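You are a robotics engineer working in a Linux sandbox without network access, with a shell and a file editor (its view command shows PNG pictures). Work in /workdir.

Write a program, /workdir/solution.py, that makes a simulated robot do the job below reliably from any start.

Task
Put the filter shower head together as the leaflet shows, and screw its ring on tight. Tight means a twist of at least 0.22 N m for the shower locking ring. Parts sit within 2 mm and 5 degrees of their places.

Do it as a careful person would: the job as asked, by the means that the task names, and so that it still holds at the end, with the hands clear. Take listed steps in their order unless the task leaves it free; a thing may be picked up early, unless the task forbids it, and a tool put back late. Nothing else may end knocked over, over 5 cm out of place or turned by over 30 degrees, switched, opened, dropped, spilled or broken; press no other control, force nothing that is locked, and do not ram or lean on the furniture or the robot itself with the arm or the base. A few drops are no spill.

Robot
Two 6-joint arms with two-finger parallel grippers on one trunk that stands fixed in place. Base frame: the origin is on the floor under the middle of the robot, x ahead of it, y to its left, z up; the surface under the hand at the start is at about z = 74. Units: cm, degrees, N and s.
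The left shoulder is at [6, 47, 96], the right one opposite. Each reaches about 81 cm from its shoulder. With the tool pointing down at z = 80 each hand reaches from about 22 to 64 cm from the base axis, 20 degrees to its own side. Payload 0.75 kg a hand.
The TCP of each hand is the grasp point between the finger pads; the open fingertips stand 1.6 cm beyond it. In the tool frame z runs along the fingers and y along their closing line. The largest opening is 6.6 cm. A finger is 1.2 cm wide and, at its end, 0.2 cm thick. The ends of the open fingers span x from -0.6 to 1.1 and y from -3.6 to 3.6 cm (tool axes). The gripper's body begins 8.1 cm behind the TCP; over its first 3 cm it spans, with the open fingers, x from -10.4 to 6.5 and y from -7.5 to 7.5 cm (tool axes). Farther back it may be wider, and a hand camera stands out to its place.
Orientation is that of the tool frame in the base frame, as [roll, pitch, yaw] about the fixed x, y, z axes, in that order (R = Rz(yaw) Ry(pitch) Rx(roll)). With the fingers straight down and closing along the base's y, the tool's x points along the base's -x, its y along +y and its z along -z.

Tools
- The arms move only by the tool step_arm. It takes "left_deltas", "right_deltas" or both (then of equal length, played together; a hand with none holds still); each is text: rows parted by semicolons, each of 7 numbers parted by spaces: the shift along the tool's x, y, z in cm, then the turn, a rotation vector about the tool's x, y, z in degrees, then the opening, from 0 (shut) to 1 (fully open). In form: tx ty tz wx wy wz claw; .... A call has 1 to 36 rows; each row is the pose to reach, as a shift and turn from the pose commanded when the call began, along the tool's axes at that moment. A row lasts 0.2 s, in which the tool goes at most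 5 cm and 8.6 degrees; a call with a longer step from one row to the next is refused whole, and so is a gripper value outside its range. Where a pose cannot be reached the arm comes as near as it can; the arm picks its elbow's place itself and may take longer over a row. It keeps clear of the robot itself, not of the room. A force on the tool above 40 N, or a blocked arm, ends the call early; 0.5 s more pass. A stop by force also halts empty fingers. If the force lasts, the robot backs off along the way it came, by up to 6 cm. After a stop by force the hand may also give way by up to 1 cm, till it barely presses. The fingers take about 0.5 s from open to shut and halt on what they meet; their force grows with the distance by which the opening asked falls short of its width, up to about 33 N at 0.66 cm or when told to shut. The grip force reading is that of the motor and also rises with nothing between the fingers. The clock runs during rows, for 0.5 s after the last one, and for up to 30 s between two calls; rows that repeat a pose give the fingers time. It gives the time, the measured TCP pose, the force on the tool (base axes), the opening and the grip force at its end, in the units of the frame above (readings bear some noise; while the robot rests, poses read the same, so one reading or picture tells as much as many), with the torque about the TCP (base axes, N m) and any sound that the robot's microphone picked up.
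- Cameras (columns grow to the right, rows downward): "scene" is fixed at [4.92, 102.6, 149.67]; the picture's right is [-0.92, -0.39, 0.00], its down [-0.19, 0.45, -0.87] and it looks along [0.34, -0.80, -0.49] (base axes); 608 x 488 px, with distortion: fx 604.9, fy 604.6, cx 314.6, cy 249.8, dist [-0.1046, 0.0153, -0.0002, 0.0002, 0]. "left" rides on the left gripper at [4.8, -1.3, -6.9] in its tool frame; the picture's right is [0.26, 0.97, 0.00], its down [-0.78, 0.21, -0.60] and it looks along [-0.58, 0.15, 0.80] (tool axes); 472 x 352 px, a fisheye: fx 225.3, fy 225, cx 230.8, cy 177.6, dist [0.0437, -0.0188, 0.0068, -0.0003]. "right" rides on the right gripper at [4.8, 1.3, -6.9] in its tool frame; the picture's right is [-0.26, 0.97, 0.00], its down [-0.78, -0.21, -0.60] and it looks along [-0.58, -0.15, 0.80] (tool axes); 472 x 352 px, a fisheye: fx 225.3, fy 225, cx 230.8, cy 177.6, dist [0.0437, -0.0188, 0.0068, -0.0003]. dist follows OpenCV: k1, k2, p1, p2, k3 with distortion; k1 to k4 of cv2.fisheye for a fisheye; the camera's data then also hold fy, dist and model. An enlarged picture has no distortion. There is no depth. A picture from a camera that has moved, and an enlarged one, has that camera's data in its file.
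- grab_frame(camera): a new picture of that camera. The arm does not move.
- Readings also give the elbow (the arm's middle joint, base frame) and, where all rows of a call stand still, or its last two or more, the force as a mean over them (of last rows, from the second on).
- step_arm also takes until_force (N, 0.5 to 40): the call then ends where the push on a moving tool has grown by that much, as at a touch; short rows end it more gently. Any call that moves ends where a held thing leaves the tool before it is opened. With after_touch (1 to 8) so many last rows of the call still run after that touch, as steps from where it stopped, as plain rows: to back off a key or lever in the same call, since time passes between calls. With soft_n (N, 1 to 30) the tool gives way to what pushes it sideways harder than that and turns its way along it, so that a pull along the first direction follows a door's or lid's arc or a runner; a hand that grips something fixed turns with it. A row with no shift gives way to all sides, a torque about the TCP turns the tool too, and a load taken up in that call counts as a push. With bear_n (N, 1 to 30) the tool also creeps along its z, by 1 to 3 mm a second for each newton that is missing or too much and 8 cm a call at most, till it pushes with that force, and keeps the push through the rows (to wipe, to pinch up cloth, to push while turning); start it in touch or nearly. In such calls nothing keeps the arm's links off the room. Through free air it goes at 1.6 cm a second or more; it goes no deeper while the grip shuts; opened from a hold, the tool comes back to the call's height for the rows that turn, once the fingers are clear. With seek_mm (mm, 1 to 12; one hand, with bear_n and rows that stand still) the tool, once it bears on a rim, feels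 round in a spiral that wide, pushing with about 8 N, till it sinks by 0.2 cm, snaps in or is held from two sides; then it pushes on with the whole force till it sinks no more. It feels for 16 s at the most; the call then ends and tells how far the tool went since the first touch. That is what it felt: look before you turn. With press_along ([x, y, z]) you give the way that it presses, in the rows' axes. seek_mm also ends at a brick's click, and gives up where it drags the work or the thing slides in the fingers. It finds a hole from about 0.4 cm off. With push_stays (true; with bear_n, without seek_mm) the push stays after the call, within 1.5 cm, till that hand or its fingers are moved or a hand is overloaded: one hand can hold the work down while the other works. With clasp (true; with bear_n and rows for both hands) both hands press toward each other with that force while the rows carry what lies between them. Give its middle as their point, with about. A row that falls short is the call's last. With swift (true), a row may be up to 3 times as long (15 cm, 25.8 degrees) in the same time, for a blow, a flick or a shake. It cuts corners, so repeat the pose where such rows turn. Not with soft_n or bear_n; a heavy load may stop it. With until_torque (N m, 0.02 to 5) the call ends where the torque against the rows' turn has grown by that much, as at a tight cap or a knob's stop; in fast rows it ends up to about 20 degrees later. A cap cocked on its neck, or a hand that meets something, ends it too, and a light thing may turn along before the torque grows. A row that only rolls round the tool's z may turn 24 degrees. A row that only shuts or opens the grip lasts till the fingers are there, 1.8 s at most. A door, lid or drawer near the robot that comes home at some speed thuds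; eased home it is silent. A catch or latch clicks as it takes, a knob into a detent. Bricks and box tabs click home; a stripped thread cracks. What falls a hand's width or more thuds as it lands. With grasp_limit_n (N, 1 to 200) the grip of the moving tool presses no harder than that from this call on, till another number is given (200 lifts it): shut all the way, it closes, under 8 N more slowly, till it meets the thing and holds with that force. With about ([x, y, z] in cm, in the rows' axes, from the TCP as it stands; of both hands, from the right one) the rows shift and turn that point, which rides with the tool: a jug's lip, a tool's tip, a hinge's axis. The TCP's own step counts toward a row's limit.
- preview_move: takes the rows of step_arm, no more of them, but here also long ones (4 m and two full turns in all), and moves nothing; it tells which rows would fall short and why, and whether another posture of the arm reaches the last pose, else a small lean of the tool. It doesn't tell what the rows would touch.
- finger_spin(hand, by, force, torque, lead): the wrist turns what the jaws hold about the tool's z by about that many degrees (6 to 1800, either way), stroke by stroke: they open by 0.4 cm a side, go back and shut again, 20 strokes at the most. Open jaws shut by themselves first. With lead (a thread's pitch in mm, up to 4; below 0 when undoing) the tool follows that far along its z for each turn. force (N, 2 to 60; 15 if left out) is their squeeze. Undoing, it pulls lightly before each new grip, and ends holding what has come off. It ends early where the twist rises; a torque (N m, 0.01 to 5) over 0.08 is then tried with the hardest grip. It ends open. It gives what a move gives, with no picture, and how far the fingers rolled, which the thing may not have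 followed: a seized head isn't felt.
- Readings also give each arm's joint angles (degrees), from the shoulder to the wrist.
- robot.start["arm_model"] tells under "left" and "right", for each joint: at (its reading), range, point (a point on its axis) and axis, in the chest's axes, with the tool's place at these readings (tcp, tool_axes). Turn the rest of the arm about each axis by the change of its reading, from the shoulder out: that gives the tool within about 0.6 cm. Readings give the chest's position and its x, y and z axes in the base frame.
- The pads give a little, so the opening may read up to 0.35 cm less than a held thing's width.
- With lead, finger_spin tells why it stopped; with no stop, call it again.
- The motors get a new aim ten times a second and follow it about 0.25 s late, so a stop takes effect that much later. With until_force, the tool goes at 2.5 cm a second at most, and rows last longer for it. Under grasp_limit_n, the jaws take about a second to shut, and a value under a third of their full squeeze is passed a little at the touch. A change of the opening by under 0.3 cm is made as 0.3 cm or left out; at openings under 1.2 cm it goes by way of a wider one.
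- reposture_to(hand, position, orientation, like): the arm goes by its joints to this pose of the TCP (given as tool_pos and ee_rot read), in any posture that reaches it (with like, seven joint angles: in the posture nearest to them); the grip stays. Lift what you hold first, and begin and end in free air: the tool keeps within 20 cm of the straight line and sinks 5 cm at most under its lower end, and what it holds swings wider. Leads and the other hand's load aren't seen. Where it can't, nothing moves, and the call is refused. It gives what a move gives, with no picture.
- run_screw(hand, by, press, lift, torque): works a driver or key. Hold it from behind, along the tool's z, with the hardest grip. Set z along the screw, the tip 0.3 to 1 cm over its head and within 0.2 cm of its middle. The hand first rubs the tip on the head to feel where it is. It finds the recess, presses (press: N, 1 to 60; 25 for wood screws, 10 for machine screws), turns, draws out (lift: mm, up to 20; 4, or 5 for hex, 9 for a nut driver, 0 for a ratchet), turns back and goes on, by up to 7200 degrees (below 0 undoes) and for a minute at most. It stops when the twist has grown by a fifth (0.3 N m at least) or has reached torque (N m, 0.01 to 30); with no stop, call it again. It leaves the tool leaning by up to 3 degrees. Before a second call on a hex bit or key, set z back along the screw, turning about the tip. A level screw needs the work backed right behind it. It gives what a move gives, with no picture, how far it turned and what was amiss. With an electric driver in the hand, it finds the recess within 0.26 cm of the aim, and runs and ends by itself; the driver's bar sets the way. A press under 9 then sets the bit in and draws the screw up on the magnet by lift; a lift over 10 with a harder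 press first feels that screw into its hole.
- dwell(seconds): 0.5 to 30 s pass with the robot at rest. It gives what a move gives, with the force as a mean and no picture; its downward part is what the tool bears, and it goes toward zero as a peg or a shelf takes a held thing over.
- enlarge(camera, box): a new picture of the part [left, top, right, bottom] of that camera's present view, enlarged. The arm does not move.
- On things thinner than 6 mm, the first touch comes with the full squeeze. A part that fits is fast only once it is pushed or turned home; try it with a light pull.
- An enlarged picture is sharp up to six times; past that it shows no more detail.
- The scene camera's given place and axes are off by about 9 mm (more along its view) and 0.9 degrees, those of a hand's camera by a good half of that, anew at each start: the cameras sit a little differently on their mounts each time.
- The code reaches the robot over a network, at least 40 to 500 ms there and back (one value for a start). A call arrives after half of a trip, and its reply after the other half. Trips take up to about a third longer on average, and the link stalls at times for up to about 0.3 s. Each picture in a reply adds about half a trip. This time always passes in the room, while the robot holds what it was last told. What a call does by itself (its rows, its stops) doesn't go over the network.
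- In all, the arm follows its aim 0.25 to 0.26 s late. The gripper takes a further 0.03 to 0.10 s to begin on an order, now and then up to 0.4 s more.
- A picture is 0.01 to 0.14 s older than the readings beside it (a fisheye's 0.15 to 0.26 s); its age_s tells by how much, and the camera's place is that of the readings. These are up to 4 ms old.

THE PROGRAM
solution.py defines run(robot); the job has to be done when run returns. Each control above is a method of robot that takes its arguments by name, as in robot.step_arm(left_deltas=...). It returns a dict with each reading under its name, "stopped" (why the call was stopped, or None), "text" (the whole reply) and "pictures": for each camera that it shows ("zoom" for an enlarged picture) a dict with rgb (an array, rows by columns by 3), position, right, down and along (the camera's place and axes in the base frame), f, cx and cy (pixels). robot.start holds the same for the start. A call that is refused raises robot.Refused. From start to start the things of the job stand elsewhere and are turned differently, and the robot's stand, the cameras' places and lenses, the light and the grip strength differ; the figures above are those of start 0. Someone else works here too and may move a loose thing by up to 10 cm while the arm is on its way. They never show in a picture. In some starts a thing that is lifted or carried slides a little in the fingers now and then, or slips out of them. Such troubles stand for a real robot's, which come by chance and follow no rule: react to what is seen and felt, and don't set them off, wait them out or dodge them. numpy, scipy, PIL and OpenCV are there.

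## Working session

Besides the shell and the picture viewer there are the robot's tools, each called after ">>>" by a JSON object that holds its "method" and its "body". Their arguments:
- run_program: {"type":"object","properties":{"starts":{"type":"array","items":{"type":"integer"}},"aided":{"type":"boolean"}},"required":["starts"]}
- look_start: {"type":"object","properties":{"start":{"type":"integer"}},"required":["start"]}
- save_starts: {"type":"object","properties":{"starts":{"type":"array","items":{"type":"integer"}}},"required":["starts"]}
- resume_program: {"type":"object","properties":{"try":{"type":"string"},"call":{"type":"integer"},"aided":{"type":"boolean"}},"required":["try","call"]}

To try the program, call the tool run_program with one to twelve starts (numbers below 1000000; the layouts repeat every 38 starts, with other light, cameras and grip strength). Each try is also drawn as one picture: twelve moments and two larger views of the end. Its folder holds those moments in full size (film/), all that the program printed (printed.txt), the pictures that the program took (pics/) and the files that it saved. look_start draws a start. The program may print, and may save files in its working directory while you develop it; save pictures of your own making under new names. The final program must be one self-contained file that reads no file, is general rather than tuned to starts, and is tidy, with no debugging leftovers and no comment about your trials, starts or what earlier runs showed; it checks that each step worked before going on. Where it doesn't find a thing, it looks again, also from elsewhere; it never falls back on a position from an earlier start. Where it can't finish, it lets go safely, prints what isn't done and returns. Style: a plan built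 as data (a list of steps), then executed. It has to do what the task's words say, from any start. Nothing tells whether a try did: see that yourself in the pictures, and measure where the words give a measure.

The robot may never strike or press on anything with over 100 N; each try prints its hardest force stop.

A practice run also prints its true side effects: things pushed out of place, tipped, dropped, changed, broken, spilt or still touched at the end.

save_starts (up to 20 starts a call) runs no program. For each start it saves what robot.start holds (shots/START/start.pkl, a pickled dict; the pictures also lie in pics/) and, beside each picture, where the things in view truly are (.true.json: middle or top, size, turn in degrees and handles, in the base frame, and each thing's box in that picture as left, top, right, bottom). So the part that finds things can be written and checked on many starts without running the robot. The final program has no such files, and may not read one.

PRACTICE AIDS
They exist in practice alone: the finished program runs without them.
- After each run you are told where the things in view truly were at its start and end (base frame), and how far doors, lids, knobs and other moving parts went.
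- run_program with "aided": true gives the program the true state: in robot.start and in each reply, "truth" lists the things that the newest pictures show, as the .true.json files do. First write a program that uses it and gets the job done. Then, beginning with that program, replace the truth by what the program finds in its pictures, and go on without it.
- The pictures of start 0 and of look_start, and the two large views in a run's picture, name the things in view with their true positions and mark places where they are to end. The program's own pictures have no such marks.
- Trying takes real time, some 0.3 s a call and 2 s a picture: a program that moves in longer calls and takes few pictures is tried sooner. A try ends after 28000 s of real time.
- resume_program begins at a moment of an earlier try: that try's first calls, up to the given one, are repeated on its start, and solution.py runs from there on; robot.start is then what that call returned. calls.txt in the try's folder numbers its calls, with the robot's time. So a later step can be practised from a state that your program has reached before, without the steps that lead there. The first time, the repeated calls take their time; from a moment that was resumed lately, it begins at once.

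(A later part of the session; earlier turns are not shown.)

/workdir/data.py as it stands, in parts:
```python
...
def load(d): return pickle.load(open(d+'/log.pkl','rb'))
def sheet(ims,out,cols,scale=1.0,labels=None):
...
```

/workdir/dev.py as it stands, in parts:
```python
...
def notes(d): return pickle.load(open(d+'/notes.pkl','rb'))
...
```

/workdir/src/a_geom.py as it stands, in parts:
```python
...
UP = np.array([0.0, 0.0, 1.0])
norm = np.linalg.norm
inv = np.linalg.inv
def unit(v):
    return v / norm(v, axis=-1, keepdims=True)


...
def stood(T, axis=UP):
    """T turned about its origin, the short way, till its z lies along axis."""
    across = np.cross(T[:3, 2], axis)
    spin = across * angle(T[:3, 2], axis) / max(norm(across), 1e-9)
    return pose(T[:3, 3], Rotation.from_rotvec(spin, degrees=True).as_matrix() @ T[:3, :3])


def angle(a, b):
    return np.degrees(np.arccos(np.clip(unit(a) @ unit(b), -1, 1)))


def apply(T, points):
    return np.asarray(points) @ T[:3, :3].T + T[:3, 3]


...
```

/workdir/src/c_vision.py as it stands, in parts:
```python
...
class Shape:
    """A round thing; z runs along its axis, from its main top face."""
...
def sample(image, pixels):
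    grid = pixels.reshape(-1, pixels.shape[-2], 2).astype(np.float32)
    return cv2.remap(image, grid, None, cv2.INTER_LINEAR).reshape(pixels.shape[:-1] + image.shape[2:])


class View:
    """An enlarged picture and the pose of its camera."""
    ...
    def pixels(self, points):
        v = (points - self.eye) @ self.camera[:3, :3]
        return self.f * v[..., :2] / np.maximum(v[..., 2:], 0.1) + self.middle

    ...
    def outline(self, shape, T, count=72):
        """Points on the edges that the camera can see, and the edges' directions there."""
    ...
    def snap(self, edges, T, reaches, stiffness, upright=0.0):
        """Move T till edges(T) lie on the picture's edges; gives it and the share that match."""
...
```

```bash
cd /workdir; cat src/z_dev.py mk.py ed.py tr.sh shw.py big.py dev.py xs4.py; ls runs
```

```text
# ======== development only
import pickle, time, traceback
class Recorder:
    def __init__(s, robot):
        s._r = robot; s.Refused = robot.Refused; s.start = robot.start; s.log = []; s.notes = []; s.states = {}; s.clock = robot.start['clock']; s.out = open('trace.txt', 'w')
    def __getattr__(s, name):
        def call(**k):
            r = getattr(s._r, name)(**k)
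            s.log.append((name, k, r)); s.clock = r.get('clock', s.clock)
            if r.get('stopped') or name not in ('step_arm', 'enlarge'): s.say(name, r['text'][:420].replace('\n', ' | ') if name != 'step_arm' else r['stopped'])
            return r
        return call
    def say(s, *a):
        s.out.write(f'{len(s.log) - 1:3d} {s.clock:6.1f} ' + ' '.join(str(np.round(x, 2)) if isinstance(x, (np.ndarray, float)) else str(x) for x in a) + '\n'); s.out.flush()
    def note(s, kind, **k):
        s.notes.append((len(s.log) - 1, kind, k))
    def save(s):
        pickle.dump((s.start, s.log), open('log.pkl', 'wb'))
        pickle.dump(s.notes, open('notes.pkl', 'wb')); pickle.dump(s.states, open('states.pkl', 'wb')); s.out.close()
def truth(rec):
    th = {t['name'].split()[-1]: t for t in rec.start['truth']}
    out = {}
    for k in SHAPES:
        if k not in th: continue
        t = th[k]; s = SHAPES[k]; T = pose(t['centre']) @ shift(z=-(s.top + s.foot) / 2)
        if k == 'body': T = T @ turn('z', t['yaw']) @ shift(7.6)
        out[k] = T
    b = th['board']
    return out, shift(*b['centre'][:2], BOARD_TOP) @ turn('z', (b['yaw'] + 45) % 90 - 45)
RESUME = None
def snapshot(job):
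    arms = [{k: (dict(v, rgb=np.zeros(v['rgb'].shape[:2] + (0,))) if k == 'lens' else v) for k, v in vars(a).items() if k != 'robot'} for a in job.arms]
    return pickle.dumps(dict(arms=arms, world={k: v for k, v in vars(job.world).items() if k not in ('left', 'right')},
        load=job.load and (job.load.arm.side, job.load.name, job.load.in_hand), holder=job.holder and job.holder.side,
        job={k: v for k, v in vars(job).items() if k not in ('robot', 'arms', 'left', 'right', 'world', 'load', 'holder')}))
def restore(job, blob):
    s = pickle.loads(blob); job.arms = [Arm.__new__(Arm), Arm.__new__(Arm)]; job.left, job.right = job.arms
    for a, d in zip(job.arms, s['arms']): vars(a).update(d, robot=job.robot)
    job.world.left, job.world.right = job.arms; vars(job.world).update(s['world']); vars(job).update(s['job'])
    job.load = s['load'] and Load(getattr(job, s['load'][0]), *s['load'][1:]); job.holder = s['holder'] and getattr(job, s['holder'])
def instrument(rec):
    np.set_printoptions(suppress=True, linewidth=200)
    def wrap(cls, name, after):
        f = getattr(cls, name)
        def g(*a, **k):
            r = f(*a, **k); after(r, *a, **k); return r
        setattr(cls, name, g)
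    def nm(shape): return next((k for k, v in SHAPES.items() if v.circles == shape.circles), 'stack')
    def located(r, v, shape, guess, *a, **k):
        rec.note('fit', name=nm(shape), shape=(shape.circles, shape.solids), T=r[0], q=r[1], camera=v.camera, guess=guess, free=np.packbits(v.free), cover=[((c.circles, c.solids), T) for c, T in v.cover], pic=getattr(v, 'pic', None), tool=getattr(v, 'tool', None))
        rec.say('   fit', nm(shape), float(r[1]), r[0][:3, 3], np.degrees(r[0][:2, 2]).round(1), 'moved', r[0][:3, 3] - guess[:3, 3])
    wrap(View, 'locate', located)
    def looked(v, arm, box):
        v.pic = len(rec.log) - 1; v.tool = arm.pose; rec.note('look', side=arm.side, joints=arm.joints, error=arm.error, mount=arm.mount, opening=arm.opening)
    wrap(Arm, 'look', looked)
    wrap(Arm, 'move', lambda r, arm, *t, **k: rec.say('      move', arm.side[0], t[-1][:3, 3].round(1), 'miss', r, 'q', arm.joints.round(0), '' if k.get('free', True) else rec.log[-1][2][arm.side + '_contact_force']))
    wrap(Arm, 'grip', lambda r, arm, o, **k: rec.say('   grip', arm.side, float(o), '->', r, rec.log[-1][2][arm.side + '_grip_force']))
    wrap(Arm, 'calibrate', lambda r, arm, *a: rec.say('   calib', arm.side, arm.error, r[:3, 3], np.degrees(r[:2, 2]).round(1)))
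    wrap(Job, 'see_load', lambda r, job: rec.say('   held', job.load.name, job.load.in_hand[:3, 3], np.degrees(job.load.in_hand[:2, 2]).round(1)))
    wrap(Arm, 'calibrate_camera', lambda r, arm: rec.say('mount', arm.side, r, arm.mount[:3, 3]))
    wrap(Job, 'choose', lambda r, job, c, arms, name: rec.say('choose', name, r[0].side, r[1:]))
    wrap(World, 'choose_lie', lambda r, w: rec.say('LIE', float(r[0]), r[1][:3, 3], float(np.degrees(np.arctan2(r[1][1, 0], r[1][0, 0]))), w.in_the_way(r[1])))
    wrap(Job, 'look_in_cup', lambda r, job, arm, name: (rec.say('SEAT', name, name in job.world.seated), told(rec)))
    wrap(Job, 'put_down', lambda r, job: rec.say('PUTDOWN'))
    wrap(Job, 'find_things', lambda r, job: rec.say('FOUND', {k: T[:3, 3].round(1).tolist() for k, T in job.world.things.items()}))
    def gw(name, after):
        f = globals()[name]
        def g(*a, **k):
            r = f(*a, **k); after(r, *a, **k); return r
        globals()[name] = g
    gw('find_handle', lambda r, v, cup: (rec.say('   handle', float(r[1]), float(np.degrees(np.arctan2(r[0][1, 0], r[0][0, 0])))), rec.note('handle', pic=v.pic, camera=v.camera, T=r[0], q=r[1], free=np.packbits(v.free), cover=[])))
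    gw('find_board', lambda r, v: rec.say('   board', float(r[1]), r[0][:3, 3], np.degrees(r[0][:2, 2]).round(1)))
    gw('find_spots', lambda r, v, b: rec.note('spots', pic=v.pic, camera=v.camera, board=b, spots=r, free=np.packbits(v.free), cover=[]))
    f0 = View.snap
    def snap(v, e, T, reaches, *a):
        r = f0(v, e, T, reaches, *a)
        if reaches[0] == 24: rec.say('   hsnap', float(r[1]), r[0][:3, 3] - T[:3, 3])
        return r
    View.snap = snap
    J = []
    def born(r, job, robot):
        J.append(job)
        if RESUME: restore(job, RESUME)
    wrap(Job, '__init__', born)
    def staged(title, action):
        def g(job, *a):
            n = len(rec.log); rec.states.setdefault(n, snapshot(job)); r = action(job, *a)
            if len(rec.log) > n: rec.say('DONE', title, 'from call', n)
            return r
        return g
    PLAN[:] = [(t, staged(t, f), *a) for t, f, *a in PLAN]
    wrap(Job, 'sight_cup', lambda r, job, spread: rec.say('ALIGN', job.load.name, r[:3, 3], float(angle(r[:3, 2], UP)), told(rec, job.load.name)))
    wrap(Job, 'see_ring', lambda r, job, *a: rec.say('RING', r[0][:3, 3], float(r[1]), 'in hand', (inv(job.right.pose) @ r[0])[:3, 3], told(rec, 'ring')))
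    wrap(Arm, 'roll', lambda r, arm, d, *a, **k: rec.say('ROLL', d, r, arm.joints[5].round(1), arm.torque, arm.opening, rec.log[-1][2]['right_contact_force']))
    def gripped(r, arm, o, **k):
        job = J[0]
        if o > 0 and job.load and job.load.arm is arm and job.world.in_cup(arm.pose @ job.load.in_hand) and 'truth' in rec.start:
            arm.view(job.world.things['body'][:3, 3], 5); rec.say('OPENED', told(rec, job.load.name))
    wrap(Arm, 'grip', gripped)
    def tr(s, why): Exception.__init__(s, why); rec.say('TROUBLE', why)
    Trouble.__init__ = tr
def told(rec, only=None):
    for n, k, r in rec.log[::-1]:
        if r.get('pictures') and r.get('truth'):
            s = ' '.join('%s%s/%s/%s/%s' % (t['name'].split()[-1][:2], t['centre'][:2], t['tilt'], t['foot_top_z'][1], int(t['yaw'])) for t in r['truth'] if t['name'].split()[-1] in ((only, 'body') if only else SHAPES))
            return s if only else rec.say('TRUTH', s)
_run = run
def run(robot):
    if RESUME and 'pictures' in robot.start:
        for d, side in zip(pickle.loads(RESUME)['arms'], ('left', 'right')): robot.start['pictures'].setdefault(side, d['lens'])
    rec = Recorder(robot); instrument(rec)
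    try: _run(rec)
    except Exception: print(traceback.format_exc()[-700:])
    rec.save()
"""mk.py [run call [extra.py]] : dev build, optionally resuming from a saved state"""
import sys,glob,pickle,base64,zlib
s=''.join(open(f).read() for f in sorted(glob.glob('src/[a-z]_*.py')))
if len(sys.argv)>2:
    b=pickle.load(open(f'runs/{sys.argv[1]}/states.pkl','rb'))[int(sys.argv[2])]
    s+=f"\nimport base64,zlib\nRESUME = zlib.decompress(base64.b64decode({base64.b64encode(zlib.compress(b))!r}))\n"
    for f in sys.argv[3:]: s+=open(f).read()
open('solution.py','w').write(s)
def sub(f,a,b):
    s=open(f).read(); assert s.count(a)==1,(f,a,s.count(a)); open(f,'w').write(s.replace(a,b))
def between(f,a,b,new):
    s=open(f).read(); i=s.index(a); j=s.index(b,i); open(f,'w').write(s[:i]+new+s[j:])
A,B,C,D,E,Z=['/workdir/src/'+x for x in ('a_geom.py','b_arm.py','c_vision.py','d_plan.py','e_job.py','z_dev.py')]
#!/bin/bash
# tr.sh run lo hi pattern
awk -v a=$2 -v b=$3 '$1>=a && $1<=b' runs/$1/trace.txt | grep -E "${4:-.}" | cut -c1-${5:-150}
from dev import *
import sys
d=sys.argv[1]; lo,hi=(int(sys.argv[2]),int(sys.argv[3])) if len(sys.argv)>3 else (0,9999)
st,log=load(d); P={}
for i,kind,k in notes(d):
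    if kind=='fit' and lo<=k['pic']<=hi: P.setdefault(k['pic'],[]).append(k)
ims=[];lab=[]
for i,(n,kw,r) in enumerate(log):
    if n!='enlarge' or not lo<=i<=hi: continue
    im=r['pictures']['zoom']['rgb'].copy(); l=str(i)
    for k,c in zip(P.get(i,[]),[(255,0,255),(0,255,0),(255,255,0)]*9):
        v=view_of(log,k); pts,_=v.outline(Shape(*k['shape']),k['T'],48); l+=' %s %.2f'%(k['name'],k['q'])
        for u in v.pixels(pts): cv2.circle(im,(int(u[0]*16),int(u[1]*16)),14,c,-1,cv2.LINE_AA,4)
    ims.append(im); lab.append(l)
n=len(ims); cols=3 if n<=6 else 4 if n<=16 else 5 if n<=25 else 6
sheet(ims,'pics/m.png',cols,min(1,3.2/cols),lab)
from dev import *
import sys
# big.py run pic pic ... : large crops round the fitted thing
d='runs/'+sys.argv[1]; st,log=load(d); N=notes(d); ims=[]; lab=[]
for p in map(int,sys.argv[2:]):
    ks=[k for i,kind,k in N if kind=='fit' and k['pic']==p]; k=ks[0]; v=view_of(log,k); size=640; T=k['T']
    c=v.pixels(T[:3,3]); h=3.7*v.f/((T[:3,3]-v.eye)@v.camera[:3,2]); s=size/2/h; M=np.array([[s,0,size/2-s*c[0]],[0,s,size/2-s*c[1]]])
    im=cv2.warpAffine(v.rgb,M,(size,size),flags=cv2.INTER_CUBIC)
    for k,col in zip(ks,[(0,255,255),(0,255,0),(255,255,0)]):
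        v=view_of(log,k)
        for u in v.pixels(v.outline(Shape(*k['shape']),k['T'],60)[0])*s+M[:,2]: cv2.circle(im,(int(u[0]*16),int(u[1]*16)),18,col,-1,cv2.LINE_AA,4)
    ims.append(im); lab.append(str(p)+' '+' '.join('%s %.2f'%(k['name'],k['q']) for k in ks))
sheet(ims,'pics/m.png',2 if len(ims)<5 else 3,1 if len(ims)<5 else .8,lab)
import glob,pickle
for _f in sorted(glob.glob('/workdir/src/[a-y]_*.py')): exec(open(_f).read())
from data import load,sheet
np.set_printoptions(suppress=True,linewidth=170,precision=2)
def notes(d): return pickle.load(open(d+'/notes.pkl','rb'))
def draw(v,shape,T,size=360,crop=3.8,im=None):
    P,_=v.outline(shape,T,60); c=v.pixels(T[:3,3]); h=crop*v.f/((T[:3,3]-v.eye)@v.camera[:3,2]); k=size/2/h
    M=np.array([[k,0,size/2-k*c[0]],[0,k,size/2-k*c[1]]])
    im=cv2.warpAffine(v.rgb,M,(size,size),flags=cv2.INTER_CUBIC)
    fr=cv2.warpAffine(v.free,M,(size,size)); im[fr==0]=im[fr==0]//2+np.uint8([0,0,70])
    for u in v.pixels(P)*k+M[:,2]: cv2.circle(im,(int(u[0]*16),int(u[1]*16)),13,(255,0,255),-1,cv2.LINE_AA,4)
    return im
def true_world(s):
    import json
    st=pickle.load(open(f'/workdir/shots/{s}/start.pkl','rb')); th={}
    for f in glob.glob(f'/workdir/shots/{s}/pics/*.true.json'):
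        for t in json.load(open(f))['things']: th[t['name'].split()[-1]]=t
    R=type('R',(),{'start':st}); arms=[Arm(R,'left'),Arm(R,'right')]; w=World(*arms)
    for k,sh in SHAPES.items():
        t=th[k]; T=pose(t['centre'])@shift(z=-(sh.top+sh.foot)/2)
        if k=='body': T=T@turn('z',t['yaw'])@shift(7.6)
        w.things[k]=T
    b=th['board']; w.board=shift(*b['centre'][:2],BOARD_TOP)@turn('z',(b['yaw']+45)%90-45)
    for k in SHAPES:
        if th[k]['tilt']>3:
            l=apply(inv(w.board),w.things[k][:3,3])[:2]; i=np.argmin(BOARD_HALF-abs(l)); d=w.board[:3,i]*np.sign(l[i]); t=np.radians(th[k]['tilt'])
            w.things[k]=stood(w.things[k],UP*np.cos(t)+d*np.sin(t))
    return w,arms,th
def view_of(log,k):
    v=View(log[k['pic']][2]['pictures']['zoom'],k['camera']); v.free=np.unpackbits(k['free']).reshape(v.free.shape); v.cover=[(Shape(*c),T) for c,T in k['cover']]; return v
def again(job, name):
    w = job.world
    for _ in range(2):
        if done.count(name) >= 2: return
        job.fit(name)
        done.append(name)
        w.things[name] = raised(w.things['body'], w.seated.pop(name))
done = []
for n in ('seal', 'plate', 'ring'):
    i = [p[2:] for p in PLAN].index((n,)); PLAN.insert(i, ('again ' + n, again, n))
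TRIES = 7
002_start0
003_start2
004_start10
004_start7
004_start8
005_start0
005_start12
005_start16
005_start19
005_start2
005_start3
005_start5
005_start9
006_start15
006_start3
006_start4
006_start5
007_start1
007_start10
007_start17
007_start6
008_start3
009_start11
009_start2
009_start40
009_start5
010_start2
010_start5
011_start0
011_start13
011_start14
011_start17
011_start18
011_start3
011_start4
011_start8
012_start116
012_start2
012_start40
012_start78
013_start0
013_start18
013_start2
013_start5
014_start0
014_start18
014_start2
014_start5
015_start0
015_start18
015_start2
015_start5
016_start5
017_start5
018_start5
019_start18
019_start2
019_start3
019_start7
```

```bash
cd /workdir; python3 big.py 019_start18 105 113 120 126; ./tr.sh 019_start18 95 200 'fit|held|ALIGN|OPENED|SEAT|TRUTH|TROUBLE|grip|choose|calib' 170
```

```text
 96  145.6    grip right 2.77 -> 2.77 0.1
 97  145.6 OPENED bo[31.5, 7.7]/0/79.8/-78 fi[33.1, 0.3]/0/79.5/142
101  149.8    fit filter 0.69 [32.05  0.46 78.54] [-0.1 -0.4] moved [-0.06  0.03  0.06]
101  149.8 SEAT filter True
101  149.8 TRUTH bo[31.5, 7.7]/0/79.8/-78 st[33.1, 0.3]/0/77.7/116 fi[33.1, 0.3]/0/79.5/142 se[52.6, -19.2]/0/76.0/143 pl[38.3, -28.2]/0/75.8/-117 ri[35.0, -10.2]/0/77.1/
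101  149.8 choose seal right (30, 0)
103  153.5    fit seal 0.8 [ 51.79 -18.68  76.  ] [-2.  -0.2] moved [0.03 0.06 0.13]
103  153.5 choose seal right (30, 0)
105  156.0    fit seal 0.74 [ 51.83 -18.71  76.09] [-0.4 -0.1] moved [ 0.04 -0.03  0.09]
105  156.0    calib right [-0.23 -0.43  0.39  2.41  1.22  2.11] [ 51.85 -18.72  76.05] [-0.3 -0.1]
108  162.0    grip right 0.0 -> 0.7 20.6
111  167.2    fit seal 0.73 [31.94  0.02 84.29] [-3.5  1.6] moved [-0.15 -0.13 -0.36]
111  167.2    held seal [ 0.34 -2.24  1.25] [0.2 3.4]
111  167.2    fit stack 0.58 [32.13  0.46 79.76] [0.1 0. ] moved [ 0.02  0.03 -0.03]
111  167.2 ALIGN seal [0.46 0.15 4.53] 3.9 bo[31.5, 7.7]/0/79.8/-78 se[32.7, -0.2]/1/84.8/175
113  169.2    fit seal 0.72 [32.33  0.58 83.44] [-0.1 -0. ] moved [-0.01  0.    0.01]
113  169.2    held seal [ 0.34 -2.23  1.24] [0.3 3.2]
113  169.2    fit stack 0.64 [32.18  0.49 79.75] [0. 0.] moved [ 0.05  0.02 -0.01]
113  169.2 ALIGN seal [-0.17  0.06  3.69] 0.11 bo[31.5, 7.7]/0/79.8/-78 se[33.1, 0.3]/4/84.1/174
120  178.9    fit seal 0.71 [32.09  0.61 80.14] [ 0.6 -1. ] moved [-0.02 -0.    0.06]
120  178.9    held seal [ 0.35 -2.21  1.18] [0.9 2.4]
120  178.9    fit stack 0.58 [32.17  0.5  79.82] [0.2 0.2] moved [-0.01  0.02  0.07]
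120  178.9 ALIGN seal [-0.05 -0.13  0.31] 1.16 bo[31.5, 7.7]/0/79.8/-78 se[32.9, 0.4]/5/80.7/175
121  180.8    grip right 2.18 -> 2.17 0.0
122  180.8 OPENED bo[31.5, 7.7]/0/79.8/-78 se[32.9, 0.4]/7/80.8/175
126  184.8    fit seal 0.74 [31.98  0.53 80.3 ] [ 4.5 -4.8] moved [-0.19  0.03  0.18]
126  184.8 SEAT seal False
126  184.8 TRUTH bo[31.5, 7.7]/0/79.8/-78 st[33.1, 0.3]/0/77.7/116 fi[33.1, 0.3]/0/79.5/142 se[32.9, 0.4]/7/80.8/175 pl[38.3, -28.2]/0/75.8/-117 ri[35.0, -10.2]/0/77.1/-9
126  184.8 TROUBLE the seal is not seated
127  186.7    grip right 6.6 -> 6.6 0.0
128  187.9 choose seal right (180, 0)
130  189.8    fit seal 0.78 [31.96  0.58 80.25] [ 4.  -4.9] moved [-0.02  0.05 -0.05]
130  189.8 choose seal right (180, 0)
132  192.3    fit seal 0.72 [32.01  0.53 80.3 ] [ 4.3 -4.7] moved [ 0.05 -0.05  0.05]
135  199.0    grip right 0.0 -> 0.66 13.9
138  202.1    fit seal 0.69 [32.32  0.32 84.61] [-3.2  4.6] moved [ 0.07 -0.11 -0.27]
138  202.1    held seal [ 0.33 -2.23  1.3 ] [-1.6  5.2]
138  202.1    fit stack 0.62 [32.1   0.41 79.76] [-0. -0.] moved [-0.07 -0.09 -0.07]
138  202.1 ALIGN seal [-0.06  0.23  4.85] 5.61 bo[31.4, 7.6]/0/79.8/-78 se[33.1, 0.1]/2/85.1/168
140  204.0    fit seal 0.72 [31.99  0.33 82.78] [0.3 0.3] moved [-0.02 -0.    0.04]
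140  204.0    held seal [ 0.34 -2.21  1.26] [-1.6  4.9]
140  204.0    fit stack 0.59 [32.1   0.43 79.77] [ 0.1 -0. ] moved [0.   0.03 0.01]
140  204.0 ALIGN seal [ 0.14 -0.04  3.01] 0.43 bo[31.4, 7.6]/0/79.8/-78 se[32.8, 0.1]/4/83.4/169
144  210.2    fit seal 0.7 [31.97  0.46 80.17] [ 0.7 -1.1] moved [-0.02 -0.01  0.06]
144  210.2    held seal [ 0.36 -2.19  1.2 ] [-1.1  3.7]
144  210.2    fit stack 0.55 [32.08  0.45 79.85] [0.1 0.2] moved [-0.02  0.01  0.08]
144  210.2 ALIGN seal [ 0.04 -0.1   0.31] 1.3 bo[31.4, 7.6]/0/79.8/-78 se[32.8, 0.2]/4/80.7/170
145  212.1    grip right 2.16 -> 2.16 0.1
146  212.1 OPENED bo[31.4, 7.6]/0/79.8/-78 se[32.8, 0.2]/7/80.7/170
150  216.1    fit seal 0.76 [31.93  0.42 80.3 ] [ 5.4 -3.4] moved [-0.15 -0.03  0.15]
150  216.1 SEAT seal False
150  216.1 TRUTH bo[31.4, 7.6]/0/79.8/-78 st[33.1, 0.2]/0/77.7/116 fi[33.0, 0.2]/0/79.5/142 se[32.8, 0.2]/7/80.7/170 pl[38.3, -28.2]/0/75.8/-117 ri[35.0, -10.2]/0/77.1/-9
150  216.1 TROUBLE the seal is not seated
151  217.9    grip right 6.6 -> 6.6 0.1
152  219.2 choose seal right (180, 0)
154  220.8    fit seal 0.78 [31.83  0.49 80.28] [ 4.8 -3.4] moved [-0.11  0.07 -0.03]
154  220.8 choose seal right (180, 0)
156  223.2    fit seal 0.75 [31.89  0.42 80.32] [ 5.7 -3. ] moved [ 0.06 -0.07  0.04]
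160  231.3    grip right 0.0 -> 0.7 19.5
163  234.3    fit seal 0.72 [32.36  0.25 84.29] [-5.3  3.6] moved [ 0.22 -0.13 -0.34]
163  234.3    held seal [ 0.33 -2.22  1.34] [-1.2  5.7]
163  234.3    fit stack 0.57 [32.01  0.25 79.75] [0.1 0.1] moved [-0.07 -0.19 -0.1 ]
163  234.3 ALIGN seal [-0.25  0.25  4.54] 6.37 bo[31.4, 7.5]/0/79.8/-78 se[33.2, 0.0]/2/84.8/166
165  236.3    fit seal 0.72 [31.97  0.28 83.39] [-0.1 -0.1] moved [-0.01 -0.    0.03]
165  236.3    held seal [ 0.33 -2.21  1.31] [-1.2  5.3]
165  236.3    fit stack 0.61 [32.01  0.28 79.73] [0.1 0.1] moved [ 0.    0.03 -0.01]
165  236.3 ALIGN seal [ 0.03 -0.03  3.66] 0.14 bo[31.4, 7.5]/0/79.8/-78 se[32.8, 0.0]/4/84.0/165
169  242.7    fit seal 0.72 [31.98  0.28 80.05] [ 0.  -1.2] moved [-0.02 -0.    0.04]
169  242.7    held seal [ 0.34 -2.19  1.27] [-0.4  4.5]
169  242.7    fit stack 0.64 [32.06  0.26 79.64] [-0.  0.] moved [ 0.05 -0.03 -0.09]
169  242.7 ALIGN seal [ 0.03 -0.08  0.4 ] 1.18 bo[31.4, 7.5]/0/79.8/-78 se[32.8, 0.1]/4/80.6/165
170  244.6    grip right 2.2 -> 2.21 0.1
171  244.6 OPENED bo[31.4, 7.5]/0/79.8/-78 se[32.9, 0.0]/0/80.1/165
175  248.7    fit seal 0.79 [31.89  0.23 79.97] [-0.5 -1.6] moved [-0.17 -0.03  0.02]
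175  248.7 SEAT seal True
175  248.7 TRUTH bo[31.4, 7.5]/0/79.8/-78 st[32.9, 0.0]/0/77.7/117 fi[32.9, 0.0]/0/79.5/143 se[32.9, 0.0]/0/80.1/165 pl[38.3, -28.2]/0/75.8/-117 ri[35.0, -10.2]/0/77.1/-9
175  248.7 choose seal right (195, 0)
177  250.9    fit seal 0.79 [31.88  0.29 79.93] [-1.6 -1.8] moved [-0.18  0.03 -0.01]
177  250.9 choose seal right (195, 0)
179  253.4    fit seal 0.74 [31.93  0.26 79.98] [-1.1 -1. ] moved [ 0.05 -0.03  0.05]
182  260.0    grip right 0.0 -> 0.65 28.9
185  263.6    fit seal 0.73 [32.17  0.22 84.23] [-2.9  2.3] moved [ 0.15 -0.11 -0.34]
185  263.6    held seal [ 0.27 -2.24  1.3 ] [-0.8  3.6]
185  263.6    fit stack 0.59 [31.96  0.2  79.76] [0.  0.1] moved [-0.1  -0.06  0.11]
185  263.6 ALIGN seal [-0.15  0.14  4.48] 3.74 bo[31.4, 7.4]/0/79.8/-78 se[33.0, 0.0]/2/84.8/163
187  265.5    fit seal 0.72 [31.86  0.19 83.45] [ 0.4 -0.4] moved [-0.01 -0.    0.02]
187  265.5    held seal [ 0.28 -2.23  1.28] [-0.8  3.3]
187  265.5    fit stack 0.64 [31.97  0.23 79.75] [0.  0.1] moved [ 0.01  0.03 -0.01]
187  265.5 ALIGN seal [ 0.11 -0.06  3.7 ] 0.61 bo[31.4, 7.4]/0/79.8/-78 se[32.7, 0.0]/5/84.1/159
195  276.4    fit seal 0.68 [31.94  0.4  80.09] [ 0.3 -1.1] moved [-0.02 -0.    0.04]
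195  276.4    held seal [ 0.3  -2.21  1.24] [-0.4  2.7]
195  276.4    fit stack 0.63 [32.04  0.18 79.64] [0.1 0.1] moved [ 0.07 -0.04 -0.11]
195  276.4 ALIGN seal [-0.09 -0.22  0.45] 1.11 bo[31.4, 7.4]/0/79.8/-78 se[32.7, 0.2]/4/80.7/154
196  278.4    grip right 2.18 -> 2.17 0.1
197  278.4 OPENED bo[31.4, 7.4]/0/79.8/-78 se[32.8, 0.2]/7/80.8/154
```

View /workdir/pics/m.png

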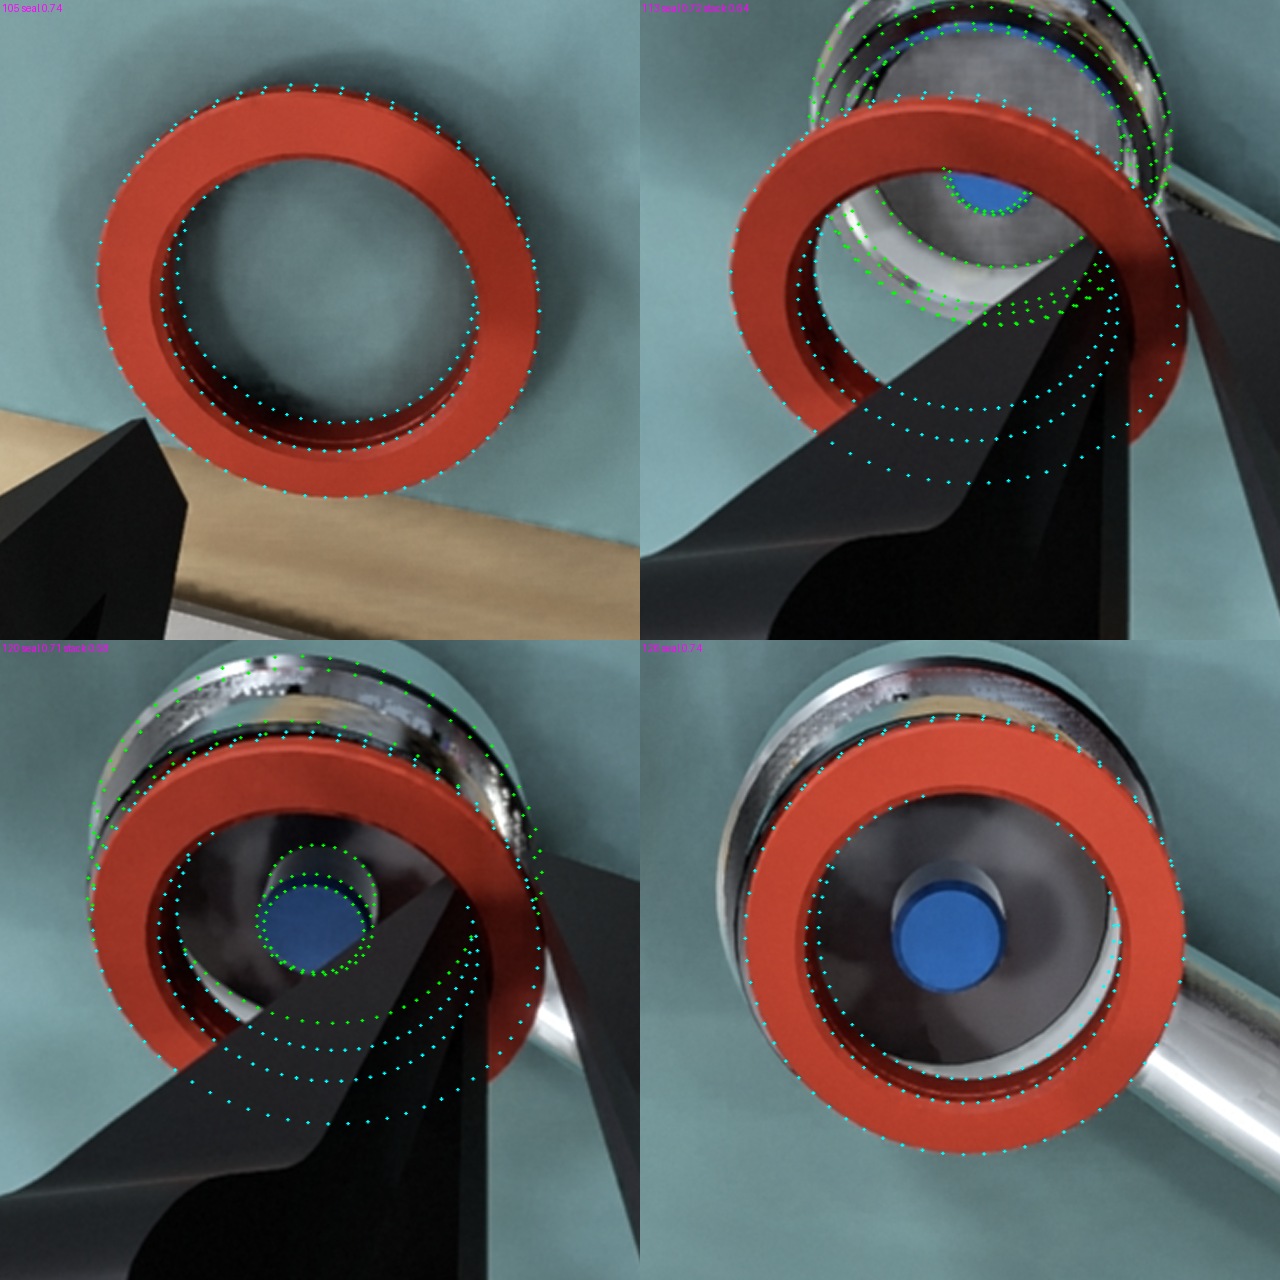

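```bash
cd /workdir; cat t15.py; echo ------; cat t16.py; echo ------; cat t17.py; cat data.py; python3 - <<'E'
import json,glob
for f in glob.glob('shots/0/pics/*scene*.true.json'):
    for t in json.load(open(f))['things']: print(t)
E
```

```text
from dev import *
import sys
G=[]; names=list(SHAPES)
for d in sorted(sum([glob.glob(f'runs/{a}_*') for a in sys.argv[1:]],[])):
    st,log=load(d); N=notes(d); done=set()
    if 'truth' not in st: continue
    for i0,k0 in [(i,k) for i,kind,k in N if kind=='spots']:
        key=tuple((k0['camera'][:3,3]/3).round())
        if key in done: continue
        i1=next((i for i in range(i0+1,len(log)) if log[i][0]!='enlarge'),len(log))
        if i1-i0<8: continue
        done.add(key); th={t['name'].split()[-1]:t for t in log[i0][2]['truth']}
        if 'board' not in th: continue
        best={}
        for i in range(i0+1,i1):
            k=next((k for j,kind,k in N if kind=='fit' and j==i),None)
            if k is None: continue
            v=view_of(log,k); v.cover=[]
            for n,t in th.items():
                if n not in SHAPES or t['tilt']>3 or (n!='body' and t['foot_top_z'][0]>75.3): continue
                s=SHAPES[n]; c=np.array(t['centre']); c[2]=(74 if t['foot_top_z'][0]<74.5 else 75.2)-s.foot
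                if n=='body': c=c+7.55*np.r_[np.cos(np.radians(t['yaw'])),np.sin(np.radians(t['yaw'])),0]
                if norm(k['guess'][:2,3]-c[:2])>2.6: continue
                T,q=v.locate(s,pose(c),2.5,(-1,0,1),upright=3)
                if q>best.get(n,(0.5,))[0]: best[n]=(q,apply(inv(k['camera']),T[:3,3]),c)
        v=view_of(log,k0); B,q=find_board(v)
        red=v.tint[...,0]; lev=np.percentile(v.from_above(red,75.2)[v.from_above(v.free,75.2)>0],8); v.tensor=edge_tensor(np.dstack([12*np.clip((lev+.2-red)/.2,0,1)*1.5]*3))
        P,A=board_edges(B,v.eye); nrm,way,worth=v.nearest_edges(P,A,3); ok=worth>0.5
        b=th['board']; Bt=shift(*b['centre'][:2],75.2)@turn('z',(b['yaw']+45)%90-45)
        if len(best)>=3 and q>0.7: G.append(dict(cam=Bt@inv(B)@v.camera,best=best,L=apply(inv(B),P[ok]),px=(v.pixels(P)+nrm*way[:,None])[ok],nrm=nrm[ok],v=v,Bt=Bt,d=d))
print(len(G),'groups')
def res(x,show=False):
    out=[]; R={n:[] for n in names}
    for j,g in enumerate(G):
        s=x[8+7*j:15+7*j]; cam=g['cam']@twist(s[:6]); v=g['v']; v.camera=cam
        L=g['L'].copy(); L[:,:2]*=1+x[6]/BOARD_HALF; L[:,2]*=1+x[7]
        out.append(((v.pixels(apply(g['Bt']@turn('z',s[6]),L))-g['px'])*g['nrm']).sum(1)/v.f*40/0.4); out.append([s[6]/.3])
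        for n,(q,V,c) in g['best'].items():
            W=apply(inv(cam),c); out.append((unit(W)-unit(V))*40/(0.08 if n=='body' else 0.04)); r=norm(W)/norm(V); out.append([(r/x[names.index(n)]-1)/0.005]); R[n].append(r)
    if show:
        for n in R: print(n,np.round(x[names.index(n)],4),len(R[n]),np.round(np.std(R[n]),4))
    return np.concatenate(out)
r=least_squares(res,np.r_[np.ones(6),0,0,np.zeros(7*len(G))],loss='soft_l1'); res(r.x,True); print('edge',r.x[6:8],'rms',np.sqrt((r.fun**2).mean()))
print(r.x[8:].reshape(-1,7).mean(0),r.x[8:].reshape(-1,7).std(0))
------
from dev import *
import sys
w=World(None,None); order=['strainer','filter','seal','plate']
for d in sorted(sum([glob.glob(f'runs/{a}_*') for a in sys.argv[1:]],[])):
    st,log=load(d); N=notes(d); seen=set(); cnt={}
    for i,kind,k in N:
        if kind!='fit' or i in seen or not log[i][2].get('truth'): continue
        seen.add(i); th={t['name'].split()[-1]:t for t in log[i][2]['truth']}
        if 'body' not in th or log[i][2]['pictures']['zoom']['f']<450: continue
        lk=[x for j,kk,x in N if kk=='look' and j==i][0]
        if lk['opening']<6.3: continue
        b=th['body']; c=np.array(b['centre'])+7.55*np.r_[np.cos(np.radians(b['yaw'])),np.sin(np.radians(b['yaw'])),0]
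        if norm(k['guess'][:2,3]-c[:2])>2 or norm(k['camera'][:3,3]-c)>25: continue
        ins=[n for n in order if n in th and norm(np.array(th[n]['centre'])[:2]-c[:2])<1 and th[n]['tilt']<2]
        if not ins or cnt.get(ins[-1],0)>=1: continue
        n=ins[-1]; cnt[n]=1; v=view_of(log,k); G=pose((*k['guess'][:2,3],79.8))
        v.cover=[(SHAPES['body'],G)]; P,q=v.locate(SHAPES[n],raised(G,HANDLING[n].seat),1.5,(-1,0,1),upright=3)
        G=raised(stood(P),-HANDLING[n].seat); v.cover=[(SHAPES[n],P)]; B,qb=v.locate(SHAPES['body'],G,.3,(-.4,0,.4),upright=30)
        ray=unit(G[:3,3]-v.eye); dd=B[:3,3]-G[:3,3]; lat=unit(ray*(1,1,0))
        print(d[5:],i,n,'q %.2f %.2f'%(q,qb),'body-part: along %.2f side %.2f z %.2f'%(dd@lat,dd@np.cross(lat,UP),dd[2]),'slant %.0f dist %.0f'%(angle(ray,-UP),norm(G[:3,3]-v.eye)),'z %.2f'%G[2,3])
------
from dev import *
import sys
acc={};ex=[];Z=np.arange(.4,-2.4,-.04);RR=np.arange(1.9,3.15,.0125);np.set_printoptions(legacy='1.25');w=World(None,None); order=['strainer','filter','seal','plate']
for d in sorted(sum([glob.glob(f'runs/{a}_*') for a in sys.argv[1:]],[])):
    st,log=load(d); N=notes(d); seen=set(); cnt={}
    for i,kind,k in N:
        if kind!='fit' or i in seen or not log[i][2].get('truth'): continue
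        seen.add(i); th={t['name'].split()[-1]:t for t in log[i][2]['truth']}
        if 'body' not in th or log[i][2]['pictures']['zoom']['f']<450: continue
        lk=[x for j,kk,x in N if kk=='look' and j==i][0]
        if lk['opening']<6.3: continue
        b=th['body']; c=np.array(b['centre'])+7.55*np.r_[np.cos(np.radians(b['yaw'])),np.sin(np.radians(b['yaw'])),0]
        if norm(k['guess'][:2,3]-c[:2])>2 or norm(k['camera'][:3,3]-c)>25: continue
        ins=[n for n in order if n in th and norm(np.array(th[n]['centre'])[:2]-c[:2])<1 and th[n]['tilt']<2]
        if not ins or cnt.get(ins[-1],0)>=1: continue
        n=ins[-1]; cnt[n]=1; v=view_of(log,k); G=pose((*k['guess'][:2,3],79.8))
        v.cover=[(SHAPES['body'],G)]; P,q=v.locate(SHAPES[n],raised(G,HANDLING[n].seat),1.5,(-1,0,1),upright=3)
        G=raised(stood(P),-HANDLING[n].seat); v.cover=[(SHAPES[n],P)]
        if n in('strainer','filter'):
            B,qb=v.locate(SHAPES['body'],G,.3,(-.4,0,.4),upright=30); ray=unit(G[:3,3]-v.eye); dd=B[:3,3]-G[:3,3]; G=pose(G[:3,3]+dd-ray*(dd@ray))
        a=np.linspace(0,2*np.pi,90,endpoint=False); M=np.zeros((len(Z),len(RR)))
        for iz,z in enumerate(Z):
            pts=apply(G,np.stack([RR[:,None]*np.cos(a),RR[:,None]*np.sin(a),0*RR[:,None]*a+z],-1)); al=np.stack([-np.sin(a),np.cos(a),0*a],-1)
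            at=v.pixels(pts); nr=unit(v.pixels(pts+.01*al)-at)[...,::-1]*(1,-1); t=sample(v.tensor,at); nx,ny=nr[...,0],nr[...,1]
            e=np.maximum(t[...,0]*(nx*nx-ny*ny)+t[...,1]*2*nx*ny,0); e=np.sqrt(e); e=e/(e+6)
            e*=~v.hidden(pts.reshape(-1,3),SHAPES[n],raised(G,HANDLING[n].seat)@np.diag([1.02,1.02,1,1])).reshape(e.shape)
            M[iz]=e.mean(1)
        acc.setdefault(n in('strainer','filter'),[]).append(M)
        if len(ex)<6 and n in ('filter','seal','plate') and '014' in d: ex.append(draw(v,SHAPES['body'],G,440,3.6))
ims=[]
for k,Ms in acc.items():
    M=np.mean(Ms,0); from scipy.ndimage import maximum_filter
    pk=np.argwhere((M==maximum_filter(M,(7,5)))&(M>.55*M.max())); print(k,[(round(RR[j],2),round(Z[i],2),round(M[i,j],2)) for i,j in pk])
    ims.append(cv2.resize(cv2.applyColorMap((M/M.max()*255).astype(np.uint8),cv2.COLORMAP_VIRIDIS)[...,::-1],(440,440),interpolation=cv2.INTER_NEAREST))
sheet(ims+ex[:4],'pics/m.png',3,1)
import pickle, glob, numpy as np
from PIL import Image, ImageDraw
def load(d): return pickle.load(open(d+'/log.pkl','rb'))
def sheet(ims,out,cols,scale=1.0,labels=None):
    ims=[Image.fromarray(i) for i in ims]
    w=int(max(i.width for i in ims)*scale); h=int(max(i.height for i in ims)*scale)
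    M=Image.new('RGB',(w*cols,h*((len(ims)+cols-1)//cols)))
    for k,i in enumerate(ims):
        i=i.resize((int(i.width*scale),int(i.height*scale)),Image.LANCZOS)
        if labels: ImageDraw.Draw(i).text((2,2),str(labels[k]),fill=(255,0,255))
        M.paste(i,((k%cols)*w,(k//cols)*h))
    M.save(out)
{'name': 'hand shower body', 'centre': [43.3, 13.3, 77.5], 'size': [20.8, 5.6, 4.6], 'yaw': -63.0, 'tilt': 0, 'foot_top_z': [75.2, 79.8], 'box': [284, 285, 312, 364]}
{'name': 'mesh strainer', 'centre': [59.3, -11.5, 76.1], 'size': [4.2, 4.2, 1.9], 'yaw': -22.0, 'tilt': 0, 'foot_top_z': [75.2, 77.1], 'box': [274, 251, 287, 263]}
{'name': 'bead filter', 'centre': [59.1, 15.2, 76.8], 'size': [4.2, 4.2, 3.2], 'yaw': 38.0, 'tilt': 0, 'foot_top_z': [75.2, 78.4], 'box': [214, 305, 236, 325]}
{'name': 'shower seal', 'centre': [48.7, -16.4, 75.2], 'size': [4.9, 4.9, 0.8], 'yaw': 2.0, 'tilt': 25, 'foot_top_z': [73.8, 76.6], 'box': [317, 254, 338, 260]}
{'name': 'spray plate', 'centre': [31.0, 2.7, 75.8], 'size': [5.1, 5.1, 1.8], 'yaw': 147.0, 'tilt': 33, 'foot_top_z': [73.1, 78.4], 'box': [364, 305, 385, 326]}
{'name': 'shower locking ring', 'centre': [39.4, -1.2, 76.2], 'size': [5.7, 5.7, 2.0], 'yaw': -88.0, 'tilt': 0, 'foot_top_z': [75.2, 77.1], 'box': [329, 283, 357, 306]}
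{'name': 'green work board', 'centre': [45.7, 6.5, 74.6], 'size': [44.0, 28.0, 1.2], 'yaw': -88.0, 'tilt': 0, 'foot_top_z': [74.0, 75.2], 'box': [191, 252, 392, 398]}
```

```bash
cd /workdir; cat > t22.py <<'E'
"""collect close views of a part with truth tilt: t22.py name runs..."""
from dev import *
import sys
name=sys.argv[1]; out=[]
for d in sorted(sum([glob.glob(f'runs/{a}_*') for a in sys.argv[2:]],[])):
    try: st,log=load(d); N=notes(d)
    except Exception as e: continue
    seen=set()
    for i,kind,k in N:
        if kind!='fit' or k['name']!=name or i in seen or k['q']<0.5 or not log[i][2].get('truth'): continue
        seen.add(i); th={t['name'].split()[-1]:t for t in log[i][2]['truth']}
        if name not in th or norm(k['camera'][:3,3]-k['T'][:3,3])>22: continue
        if norm(np.array(th[name]['centre'])[:2]-k['T'][:2,3])>3.5: continue
        lk=[x for j,kk,x in N if kk=='look' and j==i][0]
        out.append(dict(d=d[5:],i=i,pic=log[i][2]['pictures']['zoom'],k=k,truth=th[name],body=th.get('body'),opening=lk['opening'],side=lk['side']))
pickle.dump(out,open(f'views_{name}.pkl','wb'))
print(name,len(out),'held',sum(o['opening']<6.3 for o in out),'free flat',sum(o['opening']>6.3 and o['truth']['tilt']==0 for o in out))
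E
python3 t22.py seal 013 014 015 016 017 018 019 & python3 t22.py plate 013 014 015 016 017 018 019; wait; ls -la views_*
```

```text
plate 62 held 43 free flat 17
seal 151 held 78 free flat 39
-rw-r--r-- 1 agent agent  43276924 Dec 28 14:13 views_plate.pkl
-rw-r--r-- 1 agent agent 105409817 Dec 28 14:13 views_seal.pkl
```

```bash
cd /workdir; cat > t23.py <<'E'
"""profile map of a part: edge response over (r,z), from flat free views"""
from dev import *
import sys
from scipy.ndimage import maximum_filter
name=sys.argv[1]
V=pickle.load(open(f'views_{name}.pkl','rb'))
def mk(o):
    k=o['k']; v=View(o['pic'],k['camera']); v.free=np.unpackbits(k['free']).reshape(v.free.shape); v.cover=[]; return v
Z=np.arange(.3,-1.0,-.02);RR=np.arange(1.4,2.8,.01)
acc={0:[],1:[]}
for o in V:
    if o['opening']<6.3 or o['truth']['tilt']>0 or o['truth']['foot_top_z'][0]>75.4: continue
    v=mk(o); T=stood(o['k']['T'])
    S=Shape([(2.53,-0.02)],[(1.9,2.53,-.2,-.02)])
    T,q=v.snap(lambda T:v.outline(S,T,120),T,(3,3,2,2,2),np.repeat([5,0.002],3),300)
    eye=apply(inv(T),v.eye); slant=angle(eye,UP); b=np.arctan2(eye[1],eye[0])
    print(o['d'],o['i'],round(q,2),round(slant),round(norm(eye),1),T[:3,3])
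    for half in (0,1):
        a=b+np.pi*half+np.linspace(-1.45,1.45,60); M=np.zeros((len(Z),len(RR)))
        for iz,z in enumerate(Z):
            pts=apply(T,np.stack([RR[:,None]*np.cos(a),RR[:,None]*np.sin(a),0*RR[:,None]*a+z],-1)); al=np.stack([-np.sin(a),np.cos(a),0*a],-1)@T[:3,:3].T
            at=v.pixels(pts); nr=unit(v.pixels(pts+.01*al)-at)[...,::-1]*(1,-1); t=sample(v.tensor,at); nx,ny=nr[...,0],nr[...,1]
            e=np.sqrt(np.maximum(t[...,0]*(nx*nx-ny*ny)+t[...,1]*2*nx*ny,0)); e=e/(e+10)
            M[iz]=(e*sample(v.free,at)).mean(1)
        acc[half].append(M)
ims=[]
for k,Ms in acc.items():
    M=np.mean(Ms,0); pk=np.argwhere((M==maximum_filter(M,(9,7)))&(M>.3*M.max())); print(['near','far'][k],[(float(round(RR[j],2)),float(round(Z[i],2)),float(round(M[i,j],2))) for i,j in pk])
    ims.append(cv2.resize(cv2.applyColorMap((M/M.max()*255).astype(np.uint8),cv2.COLORMAP_VIRIDIS)[...,::-1],(700,650),interpolation=cv2.INTER_NEAREST))
sheet(ims,'pics/m.png',2,1)
E
python3 t23.py seal
```

```text
019_start18 103 0.97 19 17.1 [ 51.77 -18.68  76.09]
019_start18 105 0.84 28 12.7 [ 51.79 -18.71  76.13]
019_start2 71 0.91 22 16.4 [ 31.91 -20.45  75.85]
019_start2 73 0.75 27 12.8 [ 31.95 -20.5   75.78]
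019_start3 120 0.97 22 16.5 [ 48.15 -14.26  76.07]
019_start3 122 0.92 27 13.5 [ 48.18 -14.27  76.07]
019_start3 235 0.97 19 17.5 [ 49.64 -11.87  76.05]
019_start3 237 0.85 29 12.8 [ 49.69 -11.86  76.05]
019_start3 317 0.98 23 16.4 [ 49.59 -11.47  76.05]
019_start3 319 0.94 27 13.3 [ 49.62 -11.47  76.06]
019_start7 157 0.96 22 16.5 [ 44.64 -10.56  76.12]
019_start7 159 0.86 26 12.8 [ 44.62 -10.54  76.17]
near [(1.81, -0.1, 0.66), (2.52, -0.12, 0.64)]
far [(1.91, 0.08, 0.29), (2.52, -0.0, 0.69), (1.83, -0.06, 0.48), (1.72, -0.14, 0.31), (1.85, -0.76, 0.46)]
```

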